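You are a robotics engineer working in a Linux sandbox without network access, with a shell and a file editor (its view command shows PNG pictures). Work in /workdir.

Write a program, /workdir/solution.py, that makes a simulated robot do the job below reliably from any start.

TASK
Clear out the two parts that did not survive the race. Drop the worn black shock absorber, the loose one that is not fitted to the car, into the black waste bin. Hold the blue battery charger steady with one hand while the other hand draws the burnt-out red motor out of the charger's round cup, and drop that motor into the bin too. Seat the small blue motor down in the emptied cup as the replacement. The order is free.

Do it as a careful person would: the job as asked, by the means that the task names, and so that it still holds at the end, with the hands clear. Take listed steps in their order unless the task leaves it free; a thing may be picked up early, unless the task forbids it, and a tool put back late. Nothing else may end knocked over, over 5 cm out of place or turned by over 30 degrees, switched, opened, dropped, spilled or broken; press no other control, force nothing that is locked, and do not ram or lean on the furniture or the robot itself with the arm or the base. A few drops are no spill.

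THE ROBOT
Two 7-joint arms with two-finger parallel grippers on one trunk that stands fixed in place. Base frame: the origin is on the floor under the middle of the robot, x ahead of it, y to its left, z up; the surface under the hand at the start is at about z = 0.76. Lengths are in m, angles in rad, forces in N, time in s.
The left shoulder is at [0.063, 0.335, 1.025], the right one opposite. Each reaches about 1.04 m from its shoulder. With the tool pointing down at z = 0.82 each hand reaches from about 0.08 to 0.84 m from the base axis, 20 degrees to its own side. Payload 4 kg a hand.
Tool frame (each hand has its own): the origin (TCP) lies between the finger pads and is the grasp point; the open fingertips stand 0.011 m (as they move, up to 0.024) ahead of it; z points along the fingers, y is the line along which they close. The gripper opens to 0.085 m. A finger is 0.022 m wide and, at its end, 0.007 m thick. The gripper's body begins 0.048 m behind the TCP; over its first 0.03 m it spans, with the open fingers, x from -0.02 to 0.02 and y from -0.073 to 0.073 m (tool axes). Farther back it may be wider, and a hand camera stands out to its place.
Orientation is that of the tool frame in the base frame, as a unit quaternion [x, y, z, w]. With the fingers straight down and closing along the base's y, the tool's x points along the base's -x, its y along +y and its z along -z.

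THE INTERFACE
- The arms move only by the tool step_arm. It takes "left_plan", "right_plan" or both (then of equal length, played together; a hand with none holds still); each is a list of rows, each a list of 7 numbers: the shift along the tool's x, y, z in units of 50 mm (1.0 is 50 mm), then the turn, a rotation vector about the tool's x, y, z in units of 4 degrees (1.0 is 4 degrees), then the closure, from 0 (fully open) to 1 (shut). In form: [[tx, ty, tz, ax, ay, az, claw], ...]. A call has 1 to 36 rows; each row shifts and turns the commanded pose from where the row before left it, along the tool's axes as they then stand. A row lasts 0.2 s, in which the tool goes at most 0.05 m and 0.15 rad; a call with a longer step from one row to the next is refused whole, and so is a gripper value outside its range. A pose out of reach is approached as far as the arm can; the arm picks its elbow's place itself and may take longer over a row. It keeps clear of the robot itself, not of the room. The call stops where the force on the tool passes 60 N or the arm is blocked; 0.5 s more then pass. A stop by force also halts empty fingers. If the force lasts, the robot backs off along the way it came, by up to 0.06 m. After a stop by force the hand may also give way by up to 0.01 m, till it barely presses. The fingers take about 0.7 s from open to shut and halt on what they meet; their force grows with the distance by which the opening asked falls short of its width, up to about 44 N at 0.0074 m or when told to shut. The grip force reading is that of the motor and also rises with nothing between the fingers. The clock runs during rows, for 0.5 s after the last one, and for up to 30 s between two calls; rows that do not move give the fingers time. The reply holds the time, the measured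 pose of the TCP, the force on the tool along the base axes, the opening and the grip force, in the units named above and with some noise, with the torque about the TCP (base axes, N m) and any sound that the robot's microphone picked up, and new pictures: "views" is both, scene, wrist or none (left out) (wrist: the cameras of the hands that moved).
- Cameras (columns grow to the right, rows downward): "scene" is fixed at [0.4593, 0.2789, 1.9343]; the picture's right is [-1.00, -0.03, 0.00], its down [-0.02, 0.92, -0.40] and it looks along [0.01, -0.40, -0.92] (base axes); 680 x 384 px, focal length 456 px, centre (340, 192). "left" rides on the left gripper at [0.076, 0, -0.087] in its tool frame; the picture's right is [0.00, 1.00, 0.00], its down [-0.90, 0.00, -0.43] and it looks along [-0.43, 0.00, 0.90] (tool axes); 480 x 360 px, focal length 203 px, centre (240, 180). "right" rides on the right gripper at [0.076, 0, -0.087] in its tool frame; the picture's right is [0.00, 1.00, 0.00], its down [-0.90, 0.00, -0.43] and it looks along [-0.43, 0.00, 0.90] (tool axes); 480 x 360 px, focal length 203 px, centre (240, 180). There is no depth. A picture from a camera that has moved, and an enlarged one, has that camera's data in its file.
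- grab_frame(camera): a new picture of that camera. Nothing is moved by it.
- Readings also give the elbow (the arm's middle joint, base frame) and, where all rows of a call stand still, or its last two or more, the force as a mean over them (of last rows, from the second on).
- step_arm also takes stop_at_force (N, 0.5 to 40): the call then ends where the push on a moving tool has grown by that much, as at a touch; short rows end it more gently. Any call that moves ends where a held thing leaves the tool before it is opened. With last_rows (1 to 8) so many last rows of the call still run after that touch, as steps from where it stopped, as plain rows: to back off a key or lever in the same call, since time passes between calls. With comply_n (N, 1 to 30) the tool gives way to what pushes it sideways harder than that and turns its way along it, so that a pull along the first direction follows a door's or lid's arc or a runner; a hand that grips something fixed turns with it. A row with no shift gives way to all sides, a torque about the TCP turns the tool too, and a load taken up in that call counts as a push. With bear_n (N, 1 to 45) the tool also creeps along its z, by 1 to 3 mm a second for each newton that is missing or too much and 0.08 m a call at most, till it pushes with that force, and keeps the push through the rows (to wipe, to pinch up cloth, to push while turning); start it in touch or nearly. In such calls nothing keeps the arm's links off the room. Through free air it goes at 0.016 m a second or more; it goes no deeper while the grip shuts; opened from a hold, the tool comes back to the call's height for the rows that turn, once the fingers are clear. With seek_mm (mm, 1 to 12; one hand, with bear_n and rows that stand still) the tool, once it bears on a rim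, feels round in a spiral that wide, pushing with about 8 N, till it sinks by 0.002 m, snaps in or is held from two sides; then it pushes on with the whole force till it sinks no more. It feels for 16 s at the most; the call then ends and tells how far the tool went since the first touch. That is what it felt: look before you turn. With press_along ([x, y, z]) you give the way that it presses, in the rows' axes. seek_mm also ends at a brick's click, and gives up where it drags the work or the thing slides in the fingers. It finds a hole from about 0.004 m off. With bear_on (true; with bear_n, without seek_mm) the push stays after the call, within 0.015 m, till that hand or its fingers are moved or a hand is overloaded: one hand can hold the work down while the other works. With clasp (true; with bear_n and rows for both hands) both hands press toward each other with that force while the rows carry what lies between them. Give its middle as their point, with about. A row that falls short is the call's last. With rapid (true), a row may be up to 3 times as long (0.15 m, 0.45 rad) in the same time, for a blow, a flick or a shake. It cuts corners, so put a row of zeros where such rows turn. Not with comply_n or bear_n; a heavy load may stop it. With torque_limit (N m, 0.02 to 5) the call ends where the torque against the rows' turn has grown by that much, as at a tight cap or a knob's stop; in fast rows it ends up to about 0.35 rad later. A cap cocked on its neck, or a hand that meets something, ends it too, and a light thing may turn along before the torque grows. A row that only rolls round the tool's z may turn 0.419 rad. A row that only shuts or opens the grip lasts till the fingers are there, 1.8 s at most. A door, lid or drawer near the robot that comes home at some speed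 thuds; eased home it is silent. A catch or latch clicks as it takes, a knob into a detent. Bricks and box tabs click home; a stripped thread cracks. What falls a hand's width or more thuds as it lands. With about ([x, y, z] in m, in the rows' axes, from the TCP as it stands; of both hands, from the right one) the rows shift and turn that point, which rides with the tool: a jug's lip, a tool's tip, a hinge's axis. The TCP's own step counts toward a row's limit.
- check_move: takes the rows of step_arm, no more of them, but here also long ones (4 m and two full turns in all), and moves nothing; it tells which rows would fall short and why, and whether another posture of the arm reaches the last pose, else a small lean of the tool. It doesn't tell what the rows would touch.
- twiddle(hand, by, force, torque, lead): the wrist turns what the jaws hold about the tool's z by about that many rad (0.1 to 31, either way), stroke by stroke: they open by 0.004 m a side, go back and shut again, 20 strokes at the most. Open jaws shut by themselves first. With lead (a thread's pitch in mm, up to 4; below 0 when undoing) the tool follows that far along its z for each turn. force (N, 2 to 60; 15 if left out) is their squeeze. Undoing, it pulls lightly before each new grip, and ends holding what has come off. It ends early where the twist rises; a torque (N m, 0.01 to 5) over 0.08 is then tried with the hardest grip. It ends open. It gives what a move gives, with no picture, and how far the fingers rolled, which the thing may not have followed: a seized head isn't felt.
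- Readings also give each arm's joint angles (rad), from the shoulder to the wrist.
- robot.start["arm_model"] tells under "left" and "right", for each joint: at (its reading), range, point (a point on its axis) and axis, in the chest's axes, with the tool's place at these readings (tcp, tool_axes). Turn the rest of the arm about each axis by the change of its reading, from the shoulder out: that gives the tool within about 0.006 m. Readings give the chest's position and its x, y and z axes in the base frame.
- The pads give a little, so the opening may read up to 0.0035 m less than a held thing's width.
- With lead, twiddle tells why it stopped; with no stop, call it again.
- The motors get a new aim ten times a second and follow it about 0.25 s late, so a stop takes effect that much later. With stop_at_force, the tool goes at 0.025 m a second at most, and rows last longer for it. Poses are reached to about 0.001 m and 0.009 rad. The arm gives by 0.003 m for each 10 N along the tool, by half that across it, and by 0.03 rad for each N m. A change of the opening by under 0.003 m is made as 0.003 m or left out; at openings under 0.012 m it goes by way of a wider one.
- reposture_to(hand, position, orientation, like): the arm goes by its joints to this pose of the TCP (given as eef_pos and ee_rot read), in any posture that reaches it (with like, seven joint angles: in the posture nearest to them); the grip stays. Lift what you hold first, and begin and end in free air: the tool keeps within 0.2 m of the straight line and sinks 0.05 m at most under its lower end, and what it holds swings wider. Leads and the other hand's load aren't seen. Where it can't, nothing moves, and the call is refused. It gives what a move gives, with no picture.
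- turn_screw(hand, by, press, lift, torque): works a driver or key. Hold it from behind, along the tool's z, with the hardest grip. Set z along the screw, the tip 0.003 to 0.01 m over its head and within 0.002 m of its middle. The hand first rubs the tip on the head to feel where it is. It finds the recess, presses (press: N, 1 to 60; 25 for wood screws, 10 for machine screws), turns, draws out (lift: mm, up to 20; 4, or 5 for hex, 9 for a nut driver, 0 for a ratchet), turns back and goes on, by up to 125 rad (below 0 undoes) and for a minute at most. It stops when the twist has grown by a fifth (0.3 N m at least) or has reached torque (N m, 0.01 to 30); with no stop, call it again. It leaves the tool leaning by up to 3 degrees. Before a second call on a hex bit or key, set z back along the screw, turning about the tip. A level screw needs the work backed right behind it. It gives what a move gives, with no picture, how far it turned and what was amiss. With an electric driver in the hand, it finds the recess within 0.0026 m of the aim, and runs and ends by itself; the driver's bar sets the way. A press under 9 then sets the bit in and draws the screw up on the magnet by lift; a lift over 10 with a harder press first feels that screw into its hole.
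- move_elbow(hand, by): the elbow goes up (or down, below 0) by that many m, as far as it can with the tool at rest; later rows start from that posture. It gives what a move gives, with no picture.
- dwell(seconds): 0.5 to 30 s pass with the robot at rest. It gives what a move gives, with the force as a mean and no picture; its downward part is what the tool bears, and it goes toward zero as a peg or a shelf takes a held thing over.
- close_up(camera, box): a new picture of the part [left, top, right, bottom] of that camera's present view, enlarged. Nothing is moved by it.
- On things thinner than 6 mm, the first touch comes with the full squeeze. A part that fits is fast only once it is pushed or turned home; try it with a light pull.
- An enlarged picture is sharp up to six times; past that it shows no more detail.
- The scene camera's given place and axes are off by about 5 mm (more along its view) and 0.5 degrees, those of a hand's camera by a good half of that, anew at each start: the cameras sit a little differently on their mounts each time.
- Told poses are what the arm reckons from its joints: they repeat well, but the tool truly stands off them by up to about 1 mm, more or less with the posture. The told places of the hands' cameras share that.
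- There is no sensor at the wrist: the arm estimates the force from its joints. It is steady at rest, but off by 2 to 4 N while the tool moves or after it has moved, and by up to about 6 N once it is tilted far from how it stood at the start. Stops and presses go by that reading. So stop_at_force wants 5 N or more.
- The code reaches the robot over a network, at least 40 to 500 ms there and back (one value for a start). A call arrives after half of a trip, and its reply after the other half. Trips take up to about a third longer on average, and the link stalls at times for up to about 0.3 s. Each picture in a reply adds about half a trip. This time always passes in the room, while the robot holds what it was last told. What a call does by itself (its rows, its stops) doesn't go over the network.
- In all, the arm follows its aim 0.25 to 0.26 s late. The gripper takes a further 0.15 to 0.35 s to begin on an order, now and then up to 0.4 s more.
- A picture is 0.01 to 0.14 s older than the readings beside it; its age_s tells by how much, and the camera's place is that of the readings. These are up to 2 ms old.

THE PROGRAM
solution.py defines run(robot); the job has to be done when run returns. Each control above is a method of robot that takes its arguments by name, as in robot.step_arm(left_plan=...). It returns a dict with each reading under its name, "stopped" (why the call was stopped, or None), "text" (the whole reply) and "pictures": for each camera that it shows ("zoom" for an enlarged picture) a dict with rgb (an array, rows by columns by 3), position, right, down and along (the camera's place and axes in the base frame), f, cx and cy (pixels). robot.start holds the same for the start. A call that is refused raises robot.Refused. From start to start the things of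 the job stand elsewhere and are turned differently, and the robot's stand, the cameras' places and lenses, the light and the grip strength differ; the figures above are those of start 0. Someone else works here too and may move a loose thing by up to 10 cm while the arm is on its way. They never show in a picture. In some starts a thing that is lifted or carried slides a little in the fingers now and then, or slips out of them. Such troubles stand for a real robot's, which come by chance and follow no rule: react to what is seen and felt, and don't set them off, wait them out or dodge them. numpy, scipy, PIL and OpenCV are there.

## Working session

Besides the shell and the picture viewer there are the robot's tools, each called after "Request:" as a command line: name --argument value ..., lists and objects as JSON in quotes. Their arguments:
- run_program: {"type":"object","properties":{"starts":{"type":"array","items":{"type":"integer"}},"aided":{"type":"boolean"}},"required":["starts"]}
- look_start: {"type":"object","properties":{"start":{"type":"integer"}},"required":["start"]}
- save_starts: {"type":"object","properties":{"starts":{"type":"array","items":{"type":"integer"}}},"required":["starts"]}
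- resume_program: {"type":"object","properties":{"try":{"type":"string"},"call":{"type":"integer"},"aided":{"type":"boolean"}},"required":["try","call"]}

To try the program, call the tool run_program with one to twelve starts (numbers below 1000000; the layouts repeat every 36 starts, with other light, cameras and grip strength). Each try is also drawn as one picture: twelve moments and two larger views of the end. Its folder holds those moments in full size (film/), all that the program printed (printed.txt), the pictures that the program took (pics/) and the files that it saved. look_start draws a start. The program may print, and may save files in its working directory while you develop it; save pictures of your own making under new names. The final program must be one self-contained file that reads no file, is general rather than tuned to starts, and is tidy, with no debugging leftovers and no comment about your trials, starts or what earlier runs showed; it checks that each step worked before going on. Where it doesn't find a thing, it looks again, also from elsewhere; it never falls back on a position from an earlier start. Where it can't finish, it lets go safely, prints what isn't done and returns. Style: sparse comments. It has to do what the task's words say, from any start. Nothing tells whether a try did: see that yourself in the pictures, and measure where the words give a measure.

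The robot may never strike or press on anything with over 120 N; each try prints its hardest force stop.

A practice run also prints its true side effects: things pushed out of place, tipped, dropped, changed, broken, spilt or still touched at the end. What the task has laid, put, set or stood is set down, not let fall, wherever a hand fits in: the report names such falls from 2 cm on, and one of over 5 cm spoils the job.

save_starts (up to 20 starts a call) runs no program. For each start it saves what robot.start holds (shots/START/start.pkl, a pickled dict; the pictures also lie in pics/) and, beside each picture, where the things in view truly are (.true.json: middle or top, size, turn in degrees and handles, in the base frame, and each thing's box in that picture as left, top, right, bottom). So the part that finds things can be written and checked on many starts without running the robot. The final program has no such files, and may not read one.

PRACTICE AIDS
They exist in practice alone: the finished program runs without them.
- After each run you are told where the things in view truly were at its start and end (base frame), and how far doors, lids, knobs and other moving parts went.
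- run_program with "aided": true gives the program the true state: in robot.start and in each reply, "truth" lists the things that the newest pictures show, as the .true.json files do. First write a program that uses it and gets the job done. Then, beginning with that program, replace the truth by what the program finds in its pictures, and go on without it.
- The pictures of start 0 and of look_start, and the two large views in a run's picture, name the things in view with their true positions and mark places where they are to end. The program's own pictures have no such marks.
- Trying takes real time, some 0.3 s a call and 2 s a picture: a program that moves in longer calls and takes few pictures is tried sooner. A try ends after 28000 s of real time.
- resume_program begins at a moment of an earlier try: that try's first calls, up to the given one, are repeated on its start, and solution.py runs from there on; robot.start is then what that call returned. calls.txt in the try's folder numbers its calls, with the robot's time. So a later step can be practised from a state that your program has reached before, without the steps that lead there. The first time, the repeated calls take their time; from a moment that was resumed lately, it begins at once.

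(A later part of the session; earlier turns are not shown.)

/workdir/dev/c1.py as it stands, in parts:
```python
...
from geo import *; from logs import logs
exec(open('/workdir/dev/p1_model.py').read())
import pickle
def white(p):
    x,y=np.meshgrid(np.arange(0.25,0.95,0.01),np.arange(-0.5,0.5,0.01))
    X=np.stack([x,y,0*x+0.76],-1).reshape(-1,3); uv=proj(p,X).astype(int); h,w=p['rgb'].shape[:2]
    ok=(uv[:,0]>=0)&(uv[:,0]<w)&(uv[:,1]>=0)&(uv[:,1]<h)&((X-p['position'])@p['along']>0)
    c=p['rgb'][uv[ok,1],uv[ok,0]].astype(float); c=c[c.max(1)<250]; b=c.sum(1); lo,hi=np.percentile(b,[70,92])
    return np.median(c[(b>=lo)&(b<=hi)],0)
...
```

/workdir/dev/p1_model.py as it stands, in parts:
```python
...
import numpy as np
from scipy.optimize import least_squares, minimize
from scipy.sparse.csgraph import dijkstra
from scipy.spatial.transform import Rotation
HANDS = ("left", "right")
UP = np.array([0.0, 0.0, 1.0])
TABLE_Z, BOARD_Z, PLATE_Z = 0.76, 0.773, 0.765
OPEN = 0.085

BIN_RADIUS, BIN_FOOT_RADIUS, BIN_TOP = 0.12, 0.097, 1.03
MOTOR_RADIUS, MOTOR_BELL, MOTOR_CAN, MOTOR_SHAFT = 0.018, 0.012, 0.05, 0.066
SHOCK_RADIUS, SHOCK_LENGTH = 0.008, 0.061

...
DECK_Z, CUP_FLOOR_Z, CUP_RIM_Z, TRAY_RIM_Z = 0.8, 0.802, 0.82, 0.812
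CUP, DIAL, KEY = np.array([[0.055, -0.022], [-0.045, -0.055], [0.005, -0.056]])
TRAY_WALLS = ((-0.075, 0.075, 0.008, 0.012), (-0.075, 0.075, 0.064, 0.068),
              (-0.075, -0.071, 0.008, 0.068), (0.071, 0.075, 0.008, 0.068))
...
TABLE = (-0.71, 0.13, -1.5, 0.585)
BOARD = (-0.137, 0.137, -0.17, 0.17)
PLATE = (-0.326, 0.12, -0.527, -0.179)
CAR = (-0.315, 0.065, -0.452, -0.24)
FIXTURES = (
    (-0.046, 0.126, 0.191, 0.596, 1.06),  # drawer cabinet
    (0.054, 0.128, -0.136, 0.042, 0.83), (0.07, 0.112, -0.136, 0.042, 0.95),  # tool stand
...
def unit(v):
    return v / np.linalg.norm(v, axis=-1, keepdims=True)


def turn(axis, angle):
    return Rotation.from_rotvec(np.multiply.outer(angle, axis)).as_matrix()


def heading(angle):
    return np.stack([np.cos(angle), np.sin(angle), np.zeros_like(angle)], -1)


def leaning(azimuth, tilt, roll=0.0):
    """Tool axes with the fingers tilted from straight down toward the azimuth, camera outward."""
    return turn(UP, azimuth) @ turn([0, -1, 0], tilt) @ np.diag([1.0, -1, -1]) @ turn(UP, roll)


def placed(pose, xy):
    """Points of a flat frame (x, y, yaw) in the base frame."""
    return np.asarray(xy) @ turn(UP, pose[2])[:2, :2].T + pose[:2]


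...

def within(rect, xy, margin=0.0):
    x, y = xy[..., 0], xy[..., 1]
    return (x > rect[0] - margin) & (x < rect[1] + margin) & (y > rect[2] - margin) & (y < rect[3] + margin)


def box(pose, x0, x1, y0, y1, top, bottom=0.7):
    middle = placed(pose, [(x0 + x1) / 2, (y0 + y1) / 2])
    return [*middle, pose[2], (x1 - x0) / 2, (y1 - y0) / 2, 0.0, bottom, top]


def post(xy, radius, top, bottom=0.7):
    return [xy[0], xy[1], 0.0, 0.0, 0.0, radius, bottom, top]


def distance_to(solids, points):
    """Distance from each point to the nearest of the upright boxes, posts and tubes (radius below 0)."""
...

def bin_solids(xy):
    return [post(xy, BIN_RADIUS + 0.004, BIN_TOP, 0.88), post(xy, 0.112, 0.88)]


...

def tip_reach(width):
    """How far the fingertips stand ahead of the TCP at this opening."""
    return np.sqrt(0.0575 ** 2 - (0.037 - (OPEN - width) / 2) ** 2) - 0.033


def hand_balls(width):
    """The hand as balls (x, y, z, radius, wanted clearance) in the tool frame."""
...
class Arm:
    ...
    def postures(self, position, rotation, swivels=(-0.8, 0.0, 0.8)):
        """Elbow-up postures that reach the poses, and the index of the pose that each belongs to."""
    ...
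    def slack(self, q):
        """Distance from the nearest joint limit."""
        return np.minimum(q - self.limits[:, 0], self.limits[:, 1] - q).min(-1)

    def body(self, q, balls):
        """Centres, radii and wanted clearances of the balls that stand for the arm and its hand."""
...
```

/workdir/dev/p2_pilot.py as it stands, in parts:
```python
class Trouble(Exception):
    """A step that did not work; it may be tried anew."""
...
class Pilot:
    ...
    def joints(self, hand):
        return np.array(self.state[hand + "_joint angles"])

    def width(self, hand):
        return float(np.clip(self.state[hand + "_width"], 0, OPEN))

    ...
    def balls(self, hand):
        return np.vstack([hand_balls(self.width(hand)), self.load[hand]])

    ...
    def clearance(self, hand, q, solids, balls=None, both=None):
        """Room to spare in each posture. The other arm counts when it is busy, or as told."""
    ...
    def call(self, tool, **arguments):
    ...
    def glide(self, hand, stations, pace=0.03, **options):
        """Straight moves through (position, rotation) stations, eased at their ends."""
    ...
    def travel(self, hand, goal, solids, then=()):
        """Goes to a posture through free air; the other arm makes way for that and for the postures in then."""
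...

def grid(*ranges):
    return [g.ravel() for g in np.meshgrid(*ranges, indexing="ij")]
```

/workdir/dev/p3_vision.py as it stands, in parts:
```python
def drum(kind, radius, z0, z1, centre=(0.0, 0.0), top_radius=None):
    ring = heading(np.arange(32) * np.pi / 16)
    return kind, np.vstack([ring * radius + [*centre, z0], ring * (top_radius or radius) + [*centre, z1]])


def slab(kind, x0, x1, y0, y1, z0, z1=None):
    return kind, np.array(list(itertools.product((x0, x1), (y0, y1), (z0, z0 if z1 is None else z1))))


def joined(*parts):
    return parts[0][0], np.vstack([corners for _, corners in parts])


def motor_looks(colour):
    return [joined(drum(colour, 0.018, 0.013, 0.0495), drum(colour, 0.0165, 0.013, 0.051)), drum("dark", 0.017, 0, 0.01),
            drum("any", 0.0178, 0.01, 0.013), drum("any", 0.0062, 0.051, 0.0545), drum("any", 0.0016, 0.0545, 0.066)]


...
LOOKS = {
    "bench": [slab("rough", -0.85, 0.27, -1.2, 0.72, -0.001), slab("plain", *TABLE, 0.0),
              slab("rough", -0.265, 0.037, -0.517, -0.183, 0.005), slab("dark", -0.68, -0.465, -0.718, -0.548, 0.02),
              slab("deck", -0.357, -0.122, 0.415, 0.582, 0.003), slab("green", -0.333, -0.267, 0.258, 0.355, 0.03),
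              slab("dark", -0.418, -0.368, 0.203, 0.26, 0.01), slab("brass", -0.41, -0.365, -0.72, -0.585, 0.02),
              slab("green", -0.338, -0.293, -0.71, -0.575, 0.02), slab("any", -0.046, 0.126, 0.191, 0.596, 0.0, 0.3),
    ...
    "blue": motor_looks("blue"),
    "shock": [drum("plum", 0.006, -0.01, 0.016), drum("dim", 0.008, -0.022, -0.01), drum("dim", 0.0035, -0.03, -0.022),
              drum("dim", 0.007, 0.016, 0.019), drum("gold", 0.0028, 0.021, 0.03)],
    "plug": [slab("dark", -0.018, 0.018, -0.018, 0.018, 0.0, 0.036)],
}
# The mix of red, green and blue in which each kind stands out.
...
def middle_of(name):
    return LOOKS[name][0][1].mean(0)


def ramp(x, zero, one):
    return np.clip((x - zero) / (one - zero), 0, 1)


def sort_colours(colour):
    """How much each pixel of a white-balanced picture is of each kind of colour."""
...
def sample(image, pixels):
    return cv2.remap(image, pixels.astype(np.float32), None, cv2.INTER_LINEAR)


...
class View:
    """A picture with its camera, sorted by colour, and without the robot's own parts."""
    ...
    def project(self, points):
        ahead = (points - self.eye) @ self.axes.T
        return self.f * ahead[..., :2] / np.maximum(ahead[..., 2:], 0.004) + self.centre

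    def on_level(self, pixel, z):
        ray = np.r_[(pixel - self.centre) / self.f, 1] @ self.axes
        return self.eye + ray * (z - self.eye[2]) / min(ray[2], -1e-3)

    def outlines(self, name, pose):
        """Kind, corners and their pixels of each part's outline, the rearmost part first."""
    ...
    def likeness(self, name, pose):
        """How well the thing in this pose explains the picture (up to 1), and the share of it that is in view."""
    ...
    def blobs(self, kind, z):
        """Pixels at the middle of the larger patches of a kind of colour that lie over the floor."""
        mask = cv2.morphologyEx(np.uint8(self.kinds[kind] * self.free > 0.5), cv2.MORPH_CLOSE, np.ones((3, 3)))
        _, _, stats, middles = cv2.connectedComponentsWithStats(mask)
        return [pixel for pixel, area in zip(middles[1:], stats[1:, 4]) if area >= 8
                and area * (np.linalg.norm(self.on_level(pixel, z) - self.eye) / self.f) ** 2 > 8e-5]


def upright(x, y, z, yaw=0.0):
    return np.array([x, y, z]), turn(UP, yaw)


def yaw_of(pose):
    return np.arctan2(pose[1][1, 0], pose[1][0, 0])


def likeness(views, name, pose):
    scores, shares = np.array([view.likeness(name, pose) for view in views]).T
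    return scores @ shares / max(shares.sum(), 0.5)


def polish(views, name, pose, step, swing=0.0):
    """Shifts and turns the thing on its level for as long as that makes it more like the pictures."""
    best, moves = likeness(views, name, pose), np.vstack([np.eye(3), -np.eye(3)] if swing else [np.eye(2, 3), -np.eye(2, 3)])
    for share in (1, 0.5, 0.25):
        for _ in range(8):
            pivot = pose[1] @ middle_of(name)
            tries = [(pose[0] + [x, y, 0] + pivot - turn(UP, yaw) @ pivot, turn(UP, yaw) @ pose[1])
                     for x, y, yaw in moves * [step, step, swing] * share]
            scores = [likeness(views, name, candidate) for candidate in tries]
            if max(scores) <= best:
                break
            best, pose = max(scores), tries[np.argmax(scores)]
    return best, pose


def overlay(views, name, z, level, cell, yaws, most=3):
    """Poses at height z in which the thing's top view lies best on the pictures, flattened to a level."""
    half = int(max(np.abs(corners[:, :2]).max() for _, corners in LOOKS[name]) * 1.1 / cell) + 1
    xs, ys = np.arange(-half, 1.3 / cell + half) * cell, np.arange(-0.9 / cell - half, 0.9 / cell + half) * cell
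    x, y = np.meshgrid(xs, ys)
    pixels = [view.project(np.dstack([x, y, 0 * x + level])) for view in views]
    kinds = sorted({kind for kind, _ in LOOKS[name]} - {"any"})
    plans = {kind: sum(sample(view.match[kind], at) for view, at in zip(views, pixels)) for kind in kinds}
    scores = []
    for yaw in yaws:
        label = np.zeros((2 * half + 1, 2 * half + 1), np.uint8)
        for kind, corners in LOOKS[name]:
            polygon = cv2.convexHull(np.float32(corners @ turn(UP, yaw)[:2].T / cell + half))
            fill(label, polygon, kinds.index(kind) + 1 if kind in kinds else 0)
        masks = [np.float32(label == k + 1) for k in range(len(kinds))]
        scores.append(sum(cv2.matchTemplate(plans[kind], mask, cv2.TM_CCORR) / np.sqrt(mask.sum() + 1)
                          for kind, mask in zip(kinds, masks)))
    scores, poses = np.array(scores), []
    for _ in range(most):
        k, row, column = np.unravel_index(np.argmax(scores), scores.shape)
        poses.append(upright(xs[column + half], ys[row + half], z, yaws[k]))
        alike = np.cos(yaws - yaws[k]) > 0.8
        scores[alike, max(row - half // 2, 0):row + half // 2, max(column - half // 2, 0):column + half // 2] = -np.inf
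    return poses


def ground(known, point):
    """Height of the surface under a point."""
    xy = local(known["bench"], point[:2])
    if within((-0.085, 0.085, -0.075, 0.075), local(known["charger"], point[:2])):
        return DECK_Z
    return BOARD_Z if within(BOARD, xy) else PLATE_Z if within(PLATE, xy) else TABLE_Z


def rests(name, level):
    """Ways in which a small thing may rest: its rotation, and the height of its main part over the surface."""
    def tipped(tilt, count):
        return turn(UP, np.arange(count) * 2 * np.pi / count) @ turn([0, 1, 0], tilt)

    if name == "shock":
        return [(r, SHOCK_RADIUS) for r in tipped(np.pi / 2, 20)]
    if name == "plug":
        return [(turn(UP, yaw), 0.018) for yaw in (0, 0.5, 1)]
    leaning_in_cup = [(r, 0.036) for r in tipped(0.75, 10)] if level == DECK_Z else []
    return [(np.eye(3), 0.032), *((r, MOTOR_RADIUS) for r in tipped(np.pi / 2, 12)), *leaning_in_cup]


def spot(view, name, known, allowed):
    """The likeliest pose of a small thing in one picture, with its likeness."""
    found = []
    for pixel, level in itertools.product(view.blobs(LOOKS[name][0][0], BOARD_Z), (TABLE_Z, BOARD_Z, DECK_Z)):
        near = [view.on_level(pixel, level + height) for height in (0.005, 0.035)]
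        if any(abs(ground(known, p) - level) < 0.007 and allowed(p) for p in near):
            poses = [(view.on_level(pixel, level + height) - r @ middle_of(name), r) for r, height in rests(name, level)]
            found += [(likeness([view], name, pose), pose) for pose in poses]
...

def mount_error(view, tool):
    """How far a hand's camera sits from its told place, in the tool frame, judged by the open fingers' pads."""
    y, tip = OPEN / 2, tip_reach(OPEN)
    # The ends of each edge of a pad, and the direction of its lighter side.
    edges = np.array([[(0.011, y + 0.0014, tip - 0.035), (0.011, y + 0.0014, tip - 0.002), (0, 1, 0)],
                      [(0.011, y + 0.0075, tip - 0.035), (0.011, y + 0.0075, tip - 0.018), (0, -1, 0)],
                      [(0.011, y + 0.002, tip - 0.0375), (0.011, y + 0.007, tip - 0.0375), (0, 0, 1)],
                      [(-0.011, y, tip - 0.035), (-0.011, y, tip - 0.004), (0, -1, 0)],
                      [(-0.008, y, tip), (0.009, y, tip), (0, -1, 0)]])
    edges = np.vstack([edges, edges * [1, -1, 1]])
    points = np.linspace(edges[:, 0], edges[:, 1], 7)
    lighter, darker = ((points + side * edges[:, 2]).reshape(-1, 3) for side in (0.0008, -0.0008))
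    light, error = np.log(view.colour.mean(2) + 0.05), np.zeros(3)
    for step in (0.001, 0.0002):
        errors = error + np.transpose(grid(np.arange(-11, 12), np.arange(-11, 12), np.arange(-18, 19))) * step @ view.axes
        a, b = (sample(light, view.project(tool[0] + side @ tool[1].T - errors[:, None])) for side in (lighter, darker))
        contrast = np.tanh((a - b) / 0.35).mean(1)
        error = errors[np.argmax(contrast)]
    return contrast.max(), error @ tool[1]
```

```bash
cd /workdir; mkdir -p dev/old && cp dev/p[1-4]*.py dev/aided.py dev/fake.py dev/old/; python3 - <<'E'
p='/workdir/dev/p1_model.py'; s=open(p).read()
a=s.index('def placed'); b=s.index('def within')
s=s[:a]+'''def upright(x, y, z, yaw=0.0):
    """A pose is a position and a rotation."""
    return np.array([x, y, z]), turn(UP, yaw)


def yaw_of(pose):
    return np.arctan2(pose[1][1, 0], pose[1][0, 0])


def placed(pose, xy):
    return np.asarray(xy) @ pose[1][:2, :2].T + pose[0][:2]


def local(pose, points):
    return (points[..., :2] - pose[0][:2]) @ pose[1][:2, :2]


def ramp(x, zero, one):
    return np.clip((x - zero) / (one - zero), 0, 1)


def grid(*ranges):
    return [g.ravel() for g in np.meshgrid(*ranges, indexing="ij")]


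'''+s[b:]
s=s.replace("[*middle, pose[2], (x1","[*middle, yaw_of(pose), (x1")
a=s.index('def bin_solids'); b=s.index('def tip_reach')
s=s[:a]+'''def bin_solids(pose):
    return [post(pose[0], BIN_RADIUS + 0.004, BIN_TOP, 0.88), post(pose[0], 0.112, 0.88, 0.82), post(pose[0], 0.104, 0.82)]


def bin_wall_solids(pose):
    return [post(pose[0], -0.117, BIN_TOP + 0.005, 0.97), post(pose[0], -0.112, 0.97, 0.9), post(pose[0], -0.106, 0.9)]


def charger_solids(pose):
    return [box(pose, *DECK, DECK_Z), *(box(pose, *wall, TRAY_RIM_Z) for wall in TRAY_WALLS),
            post(placed(pose, CUP), 0.024, CUP_RIM_Z), post(placed(pose, DIAL), 0.014, 0.82),
            post(placed(pose, KEY), 0.012, 0.81)]


def motor_solids(pose):
    base, axis = pose[0], pose[1][:, 2]
    if axis[2] > 0.95:
        return [post(base, MOTOR_RADIUS, base[2] + MOTOR_CAN), post(base, 0.005, base[2] + MOTOR_SHAFT)]
    level, run = upright(*base, np.arctan2(axis[1], axis[0])), np.hypot(*axis[:2])
    top = base[2] + MOTOR_RADIUS * run + max(0, axis[2]) * MOTOR_CAN
    return [box(level, 0, MOTOR_CAN * run, -MOTOR_RADIUS, MOTOR_RADIUS, top - 0.008),
            box(level, 0, MOTOR_CAN * run, -0.012, 0.012, top)]


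def shock_solids(pose):
    return [post(pose[0] + pose[1][:, 2] * along, radius, pose[0][2] + radius) for along, radius in
            ((-0.027, 0.003), (-0.016, 0.008), (-0.008, 0.007), (0, 0.007), (0.008, 0.007), (0.014, 0.007), (0.027, 0.003))]


SOLIDS = {"bench": bench_solids, "bin": bin_solids, "charger": charger_solids,
          "red": motor_solids, "blue": motor_solids, "shock": shock_solids}


'''+s[b:]
s=s.replace("CUP, DIAL, KEY =","DECK = (-0.085, 0.085, -0.075, 0.075)\nCUP, DIAL, KEY =")
s=s.replace('OPEN = 0.085\n','''OPEN = 0.085
CAMERA = np.array([0.076, 0.0, -0.087])
NAMES = {"red": "red motor", "blue": "blue motor", "shock": "shock absorber", "bin": "waste bin",
         "charger": "charger", "bench": "bench"}
''')
s=s.replace("CAR = (-0.315, 0.065, -0.452, -0.24)\n","CAR = (-0.315, 0.065, -0.452, -0.24)\nSTAND = (0.045, 0.135, -0.14, 0.045)\n")
s=s.replace("from scipy.optimize import least_squares, minimize\n","")
open(p,'w').write(s)

p='/workdir/dev/p2_pilot.py'; s=open(p).read()
s=s[:s.index('\n\ndef grid')]
open(p,'w').write(s)

p='/workdir/dev/p3_vision.py'; s=open(p).read()
s=s.replace('''def ramp(x, zero, one):
    return np.clip((x - zero) / (one - zero), 0, 1)


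''','')
a=s.index('def upright'); b=s.index('def likeness(views')
s=s[:a]+s[b:]
s=s.replace('''    return [joined(drum(colour, 0.018, 0.013, 0.0495), drum(colour, 0.0165, 0.013, 0.051)), drum("dark", 0.017, 0, 0.01),
            drum("any", 0.0178, 0.01, 0.013), drum("any", 0.0062, 0.051, 0.0545), drum("any", 0.0016, 0.0545, 0.066)]''','''    return [joined(drum(colour, 0.018, 0.013, 0.048), drum(colour, 0.015, 0.013, 0.0508)), drum("dark", 0.017, 0, 0.01),
            drum("any", 0.0178, 0.01, 0.013), drum("any", 0.0065, 0.0508, 0.0535), drum("any", 0.0016, 0.0535, 0.066)]''')
s=s.replace('drum("dim", 0.008, -0.022, -0.01), drum("dim", 0.0035, -0.03, -0.022)','drum("dim", 0.0078, -0.0225, -0.01), drum("dim", 0.0035, -0.03, -0.0225)')
s=s.replace('''    "plug": [slab("dark", -0.018, 0.018, -0.018, 0.018, 0.0, 0.036)],\n''','')
a=s.index('def polish'); b=s.index('def overlay')
s=s[:a]+'''def polish(views, name, pose, step, swing=0.0, shares=(1, 0.5, 0.25)):
    """Shifts and turns the thing on its level for as long as that makes it more like the pictures."""
    best, moves = likeness(views, name, pose), np.eye(3 if swing else 2, 3) * [step, step, swing]
    for share in shares:
        for _ in range(8):
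            pivot = pose[1] @ middle_of(name)
            tries = [(pose[0] + [x, y, 0] + pivot - turn(UP, yaw) @ pivot, turn(UP, yaw) @ pose[1])
                     for x, y, yaw in np.vstack([moves, -moves]) * share]
            scores = [likeness(views, name, candidate) for candidate in tries]
            if max(scores) <= best:
                break
            best, pose = max(scores), tries[np.argmax(scores)]
    return best, pose


'''+s[b:]
s=s.replace('''    """Poses at height z in which the thing's top view lies best on the pictures, flattened to a level."""''','''    """Scores and poses at height z in which the thing's top view lies best on the pictures, flattened to a level."""''')
s=s.replace("poses.append(upright(xs[column + half], ys[row + half], z, yaws[k]))","poses.append((scores[k, row, column], upright(xs[column + half], ys[row + half], z, yaws[k])))")
a=s.index('def ground'); b=s.index('def mount_error')
s=s[:a]+'''def rests(name, level):
    """Ways in which a small thing may rest: its rotation, and the height of its main part over the surface."""
    def tipped(tilt, count):
        return turn(UP, np.arange(count) * 2 * np.pi / count) @ turn([0, 1, 0], tilt)

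    if name == "shock":
        return [(r, SHOCK_RADIUS) for r in tipped(np.pi / 2, 20)]
    askew_in_cup = [(r, 0.038) for r in tipped(0.75, 10)] if level == DECK_Z else []
    return [(np.eye(3), 0.032), *((r, MOTOR_RADIUS) for r in tipped(np.pi / 2, 12)), *askew_in_cup]


def pointing(axis):
    return Rotation.align_vectors([axis], [UP])[0].as_matrix()


def best_first(found):
    return sorted(found, key=lambda entry: -entry[0])


'''+s[b:]
s=s.replace('''def mount_error(view, tool):
    """How far a hand's camera sits from its told place, in the tool frame, judged by the open fingers' pads."""
    y, tip = OPEN / 2, tip_reach(OPEN)''','''def mount_error(view, tool, width):
    """How far a hand's camera sits from its told place, in the tool frame, judged by the finger pads."""
    y, tip = width / 2, tip_reach(width)''').replace("    return contrast.max(), error @ tool[1]","    return error @ tool[1] if contrast.max() > 0.5 else np.zeros(3)")
open(p,'w').write(s)
E
cat > dev/p3b_sight.py <<'E'


class Sight:
    """Keeps track of where the things are."""

    SURE = {"bin": 0.45, "charger": 0.24, "red": 0.45, "blue": 0.45, "shock": 0.45}

    def __init__(self, pilot):
        self.pilot, self.known, self.last_seen = pilot, {}, {}
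        self.white, self.mount = {}, {}
        self.lumps, self.cords = np.empty((2, 0, 2))

    def solids(self, without=()):
        solids = [solid for name, pose in self.known.items() if name not in without for solid in SOLIDS[name](pose)]
        return solids + [post(xy, 0.016, 0.82) for xy in self.lumps]

    def ground(self, point):
        if "charger" in self.known and within(DECK, local(self.known["charger"], point)):
            return DECK_Z
        xy = local(self.known["bench"], point)
        return BOARD_Z if within(BOARD, xy) else PLATE_Z if within(PLATE, xy) else TABLE_Z

    def cup(self):
        return np.r_[placed(self.known["charger"], CUP), CUP_FLOOR_Z]

    def view(self, camera, picture, load=True):
        pilot = self.pilot
        bodies = [pilot.arms[h].body(pilot.joints(h), pilot.balls(h) if load else hand_balls(pilot.width(h))) for h in HANDS]
        if camera in self.mount:
            picture = {**picture, "position": picture["position"] + pilot.pose(camera)[1] @ self.mount[camera]}
        view = View(picture, self.white.get(camera), np.vstack([body[0][0] for body in bodies]),
                    np.concatenate([body[1] for body in bodies]) * 1.1 + 0.001)
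        self.white[camera] = view.white
        return view

    def look(self, camera):
        picture = self.pilot.call("grab_frame", camera=camera)["pictures"][camera]
        if camera in HANDS and camera not in self.mount:
            self.mount[camera] = mount_error(self.view(camera, picture), self.pilot.pose(camera), self.pilot.width(camera))
        return self.view(camera, picture)

    def zoom(self, camera, view, name, pose, load=True):
        """An enlarged view of the thing."""
        pixels = np.clip(np.vstack([outline[2] for outline in view.outlines(name, pose)]), 0, view.size)
        share = np.clip(np.max((np.ptp(pixels, axis=0) * 1.1 + 30) / view.size), 0.25, 1)
        corner = np.clip((pixels.min(0) + pixels.max(0) - share * view.size) / 2, 0, (1 - share) * view.size)
        frame = [int(v) for v in (*corner, *(corner + share * view.size))]
        return self.view(camera, self.pilot.call("close_up", camera=camera, box=frame)["pictures"]["zoom"], load)

    def orient(self):
        """Finds the bench, the bin and the charger, with the wrists turned anew for each further look."""
        pilot, views = self.pilot, []
        for roll in (0, 1.2, -2.4):
            for hand in HANDS if roll else ():
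                pilot.glide(hand, [(pilot.aim[hand][0], pilot.aim[hand][1] @ turn(UP, roll))])
            views += [self.look(camera) for camera in ("scene", *HANDS)]
            (best, rough), (second, _) = overlay(views, "bench", TABLE_Z, 0.77, 0.01, np.radians(np.arange(0, 360, 5)), 2)
            yaws = yaw_of(rough) + np.radians(np.arange(-3, 4))
            self.known["bench"] = overlay(views, "bench", TABLE_Z, 0.77, 0.004, yaws, 1)[0][1]
            for name in ("bin", "charger"):
                score, pose = self.candidates(views, name)[0]
                if score > self.SURE[name]:
                    self.known[name] = pose
            if best > 1.1 * second and len(self.known) == 3:
                return
        if best <= 1.1 * second or "bin" not in self.known:
            raise Trouble("the bench and the bin cannot be made out")

    def may_lie(self, name, point):
        """Whether a loose thing may be here, rather than something of like colour that belongs to the bench."""
        xy = local(self.known["bench"], point)
        if name == "shock" and (within(CAR, xy, -0.01) or within(STAND, xy)):
            return False
        return bool(within(TABLE, xy, 0.02) and xy[1] > -0.74)

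    def candidates(self, views, name):
        """Likenesses and poses of the thing in the pictures, the best first."""
        if name == "bin":
            return best_first(polish(views, name, pose, 0.02) for _, pose in overlay(views, name, TABLE_Z, 0.98, 0.01, np.zeros(1)))
        if name == "charger":
            poses = overlay(views, name, DECK_Z, DECK_Z, 0.005, np.radians(np.arange(0, 360, 10)), 4)
            return best_first(polish(views, name, pose, 0.008, 0.1) for _, pose in poses)
        found = []
        for view in views:
            for pixel in view.blobs(LOOKS[name][0][0], BOARD_Z):
                poses = [(view.on_level(pixel, level + height) - r @ middle_of(name), r)
                         for level in (TABLE_Z, BOARD_Z, DECK_Z) for r, height in rests(name, level)
                         if self.may_lie(name, view.on_level(pixel, level + height))
                         and abs(self.ground(view.on_level(pixel, level + height)) - level) < 0.007]
                poses = best_first((likeness([view], name, pose), pose) for pose in poses)
                if poses and poses[0][0] > -0.15:
                    poses = best_first(polish([view], name, pose, 0.003, 0.15, (1,)) for _, pose in poses[:12])
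                    score, pose = best_first(polish([view], name, pose, 0.002, 0.08) for _, pose in poses[:3])[0]
                    found.append((score * min(1, view.likeness(name, pose)[1] / 0.8), pose))
        return best_first(found)

    def settle(self, view, name, pose):
        """Fits the thing to the picture's edges, and then to the surface that it stands or lies on."""
        if name == "charger":
            base, rotation = view.fit(name, pose, [0.01, 0.01, 0.0015, 0, 0, 0.05])
            return np.r_[base[:2], DECK_Z], rotation
        free = view.fit(name, pose, [0.01, 0.01, 0.008, 0.15, 0.15, 0.15])
        middle, axis = free[0] + free[1] @ middle_of(name), free[1][:, 2]
        if axis[2] > 0.975:
            rotation, height, swing = np.eye(3), middle_of(name)[2], 0
        elif abs(axis[2]) < (0.35 if name == "shock" else 0.2):
            rotation, height, swing = pointing(unit(axis * [1, 1, 0])), SHOCK_RADIUS if name == "shock" else MOTOR_RADIUS, 0.1
        else:
            return free
        levels = np.array([self.ground(middle + offset) for offset in 0.012 * heading(np.arange(8) * np.pi / 4)])
        misses = middle[2] + 0.002 - height - levels
        if np.abs(misses).min() > 0.009:
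            return free
        middle = view.on_level(view.project(middle), levels[np.argmin(np.abs(misses))] + height)
        return view.fit(name, (middle - rotation @ middle_of(name), rotation), [0.005, 0.005, 0, 0, 0, swing], reach=0.003)

    def in_sight(self, view, name, pose):
        middle = pose[0] + pose[1] @ middle_of(name) * [1, 1, 0] + UP * 0.02
        line = middle + (view.eye - middle) * np.linspace(0.1, 1, 15)[:, None]
        return view.likeness(name, pose)[1] > 0.75 and distance_to(self.solids((name,)), line).min() > 0.01

    def forget(self, name):
        if name in self.known:
            self.last_seen[name] = self.known.pop(name)[0]

    def detect(self, name, hand, view):
        """Looks for the thing in a hand's view, and makes sure of it in an enlarged one."""
        found = []
        if name in ("bin", "charger") and name in self.known:
            found = [polish([view], name, self.known[name], 0.004, 0.04 * (name == "charger"))]
        if not found or found[0][0] < self.SURE[name]:
            found = self.candidates([view], name)
        for score, pose in [entry for entry in found[:3] if entry[0] > 0.5 * self.SURE[name]]:
            if name != "bin":
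                near = self.zoom(hand, view, name, pose)
                tries = [pose] if name == "charger" else [pose] + [p for _, p in self.candidates([near], name)[:1]]
                score, pose = best_first((likeness([near], name, p), p) for p in (self.settle(near, name, p) for p in tries))[0]
            if score > self.SURE[name]:
                self.known[name] = pose
                return True
        return False

    def review(self, view, but):
        """Takes note of what else the view shows: things that have moved, and clutter."""
        for name in [name for name in ("charger", "red", "blue", "shock") if name != but and name in self.known]:
            if self.in_sight(view, name, self.known[name]) and polish([view], name, self.known[name], 0.004, 0.1)[0] < 0.1:
                self.forget(name)
        for name in [name for name in self.last_seen if name != but and name not in self.known]:
            score, pose = next(iter(self.candidates([view], name)), (0, None))
            if score > self.SURE[name]:
                self.known[name] = pose
        self.note_clutter(view)

    def note_clutter(self, view):
        """Dark things on the open bench, like the charger's plug and cord."""
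        def shown(points):
            pixels, eye = view.project(points), view.eye - points
            clear = sample(cv2.erode(view.free, np.ones((15, 15)), borderValue=0), pixels) > 0.9
            return clear & (pixels[..., 1] < 0.62 * view.size[1]) & (unit(eye)[..., 2] > 0.7) & (eye[..., 2] < 0.45)

        x, y = np.meshgrid(*(view.eye[k] + np.arange(-0.35, 0.35, 0.004) for k in (0, 1)))
        points = np.dstack([x, y, 0 * x + 0.79])
        xy = local(self.known["bench"], points)
        dark = np.uint8(shown(points) & (sample(view.kinds["dark"], view.project(points)) > 0.5)
                        & within(TABLE, xy, -0.03) & ~within(PLATE, xy, 0.02))
        thick = cv2.erode(dark, cv2.getStructuringElement(cv2.MORPH_ELLIPSE, (7, 7)))
        solids = [solid for name, pose in self.known.items() for solid in SOLIDS[name](pose)]
        kept = []
        for mask, old, margin in ((thick, self.lumps, 0.012), (dark, self.cords, 0.008)):
            new = points[::2, ::2][mask[::2, ::2] > 0]
            lines = new[:, None] + (view.eye - new)[:, None] * np.linspace(0, 1, 20)[:, None] ** 2
            new = new[distance_to(solids, lines).min(1) > margin]
            if len(old):
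                old = old[~shown(np.c_[old, np.full(len(old), 0.79)][None])[0]]
            kept.append(np.vstack([old, new[:, :2]]))
        self.lumps, self.cords = kept

    def inspect(self, name, hand):
        """Looks at the thing from where the hand is, and searches for it if it is not to be seen from there."""
        view = self.look(hand)
        if self.detect(name, hand, view):
            self.review(view, name)
        else:
            self.search(name)

    def search(self, name):
        """Looks over the bench from above, place by place, till the thing is seen."""
        self.forget(name)
        bench = self.known["bench"]
        places = placed(bench, [(-0.05, -0.05), (0.0, 0.1), (-0.3, 0.0), (-0.55, 0.05), (-0.3, 0.33), (-0.55, 0.35),
                                (-0.18, -0.3), (-0.42, -0.25), (-0.62, -0.2), (-0.5, -0.5), (-0.15, -0.52)])
        hints = []
        if name in self.last_seen:
            places = places[np.argsort(np.linalg.norm(places - self.last_seen[name][:2], axis=1))]
            hints = [pose[0][:2] for score, pose in self.candidates([self.look("scene")], name)[:1] if score > 0.25]
            hints.append(self.last_seen[name][:2])
        for place in (*hints, *places):
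            hand = self.look_down_on(np.r_[place, BOARD_Z + 0.02])
            if hand:
                view = self.look(hand)
                if self.detect(name, hand, view):
                    self.review(view, name)
                    return
        raise Missing(f"the {NAMES[name]} is nowhere to be seen")

    def need(self, *names):
        for name in names:
            if name not in self.known:
                self.search(name)

    def look_down_on(self, point):
        """Brings a free hand's camera over the point, and tells which; None if neither gets there."""
        pilot, solids, found = self.pilot, self.solids(), []
        azimuth, tilt, roll, distance = grid(np.radians(np.arange(0, 360, 30)), np.radians([0, 15, 30, 45, 60]),
                                             np.radians(np.arange(0, 360, 45)), [0.27, 0.35, 0.43])
        rotation = leaning(azimuth, tilt, roll)
        line = rotation @ unit(np.array([-0.25, 0, 1]))
        eye = point - line * distance[:, None]
        clear = distance_to(solids, point + (eye - point)[:, None] * np.linspace(0.3, 1, 8)[:, None]).min(1)
        merit = -5 * line[:, 2] - 5 * distance + 25 * np.minimum(clear, 0.04)
        for hand in [h for h in HANDS if h != pilot.busy and not len(pilot.load[h])]:
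            q, index = pilot.arms[hand].postures(eye - rotation @ CAMERA, rotation, (0.0,))
            if len(q):
                good = (pilot.arms[hand].slack(q) > 0.2) & (pilot.clearance(hand, q, solids) > 0.03) & (clear[index] > 0)
                score = merit[index] - 0.3 * np.linalg.norm(q - pilot.joints(hand), axis=1)
                found += [(score[k], hand, q[k]) for k in np.flatnonzero(good)]
        for _, hand, q in best_first(found)[:30:10]:
            try:
                pilot.travel(hand, q, solids)
            except NoWay:
                continue
            return hand
        return None

    def check_bin(self):
        """Makes sure from afar that the bin still stands where it did."""
        views = [self.look("scene")]
        if views[0].likeness("bin", self.known["bin"])[1] > 0.5:
            here, _ = polish(views, "bin", self.known["bin"], 0.004, shares=(1,))
            score, pose = self.candidates(views, "bin")[0]
            if score > max(here + 0.15, 0.6) and np.linalg.norm(pose[0] - self.known["bin"][0]) < 0.13:
                self.known["bin"] = pose

    def in_hand(self, hand, name, grasp, view):
        """The held motor's pose in the tool frame, as the hand's camera sees it now."""
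        p, r = self.pilot.pose(hand)
        pose = (p + r @ grasp[0], r @ grasp[1])
        near = self.zoom(hand, view, name, pose, load=False)
        fit = near.fit(name, pose, [0.004, 0.001, 0.004, 0, 0.15, 0], r)
        if fit[1][:, 2] @ pose[1][:, 2] > np.cos(0.06):
            fit = near.fit(name, pose, [0.004, 0.001, 0.004, 0, 0, 0], r)
        return ((fit[0] - p) @ r, r.T @ fit[1]) if near.likeness(name, fit)[0] > 0.4 else grasp
E
```

```text
(no output)
```

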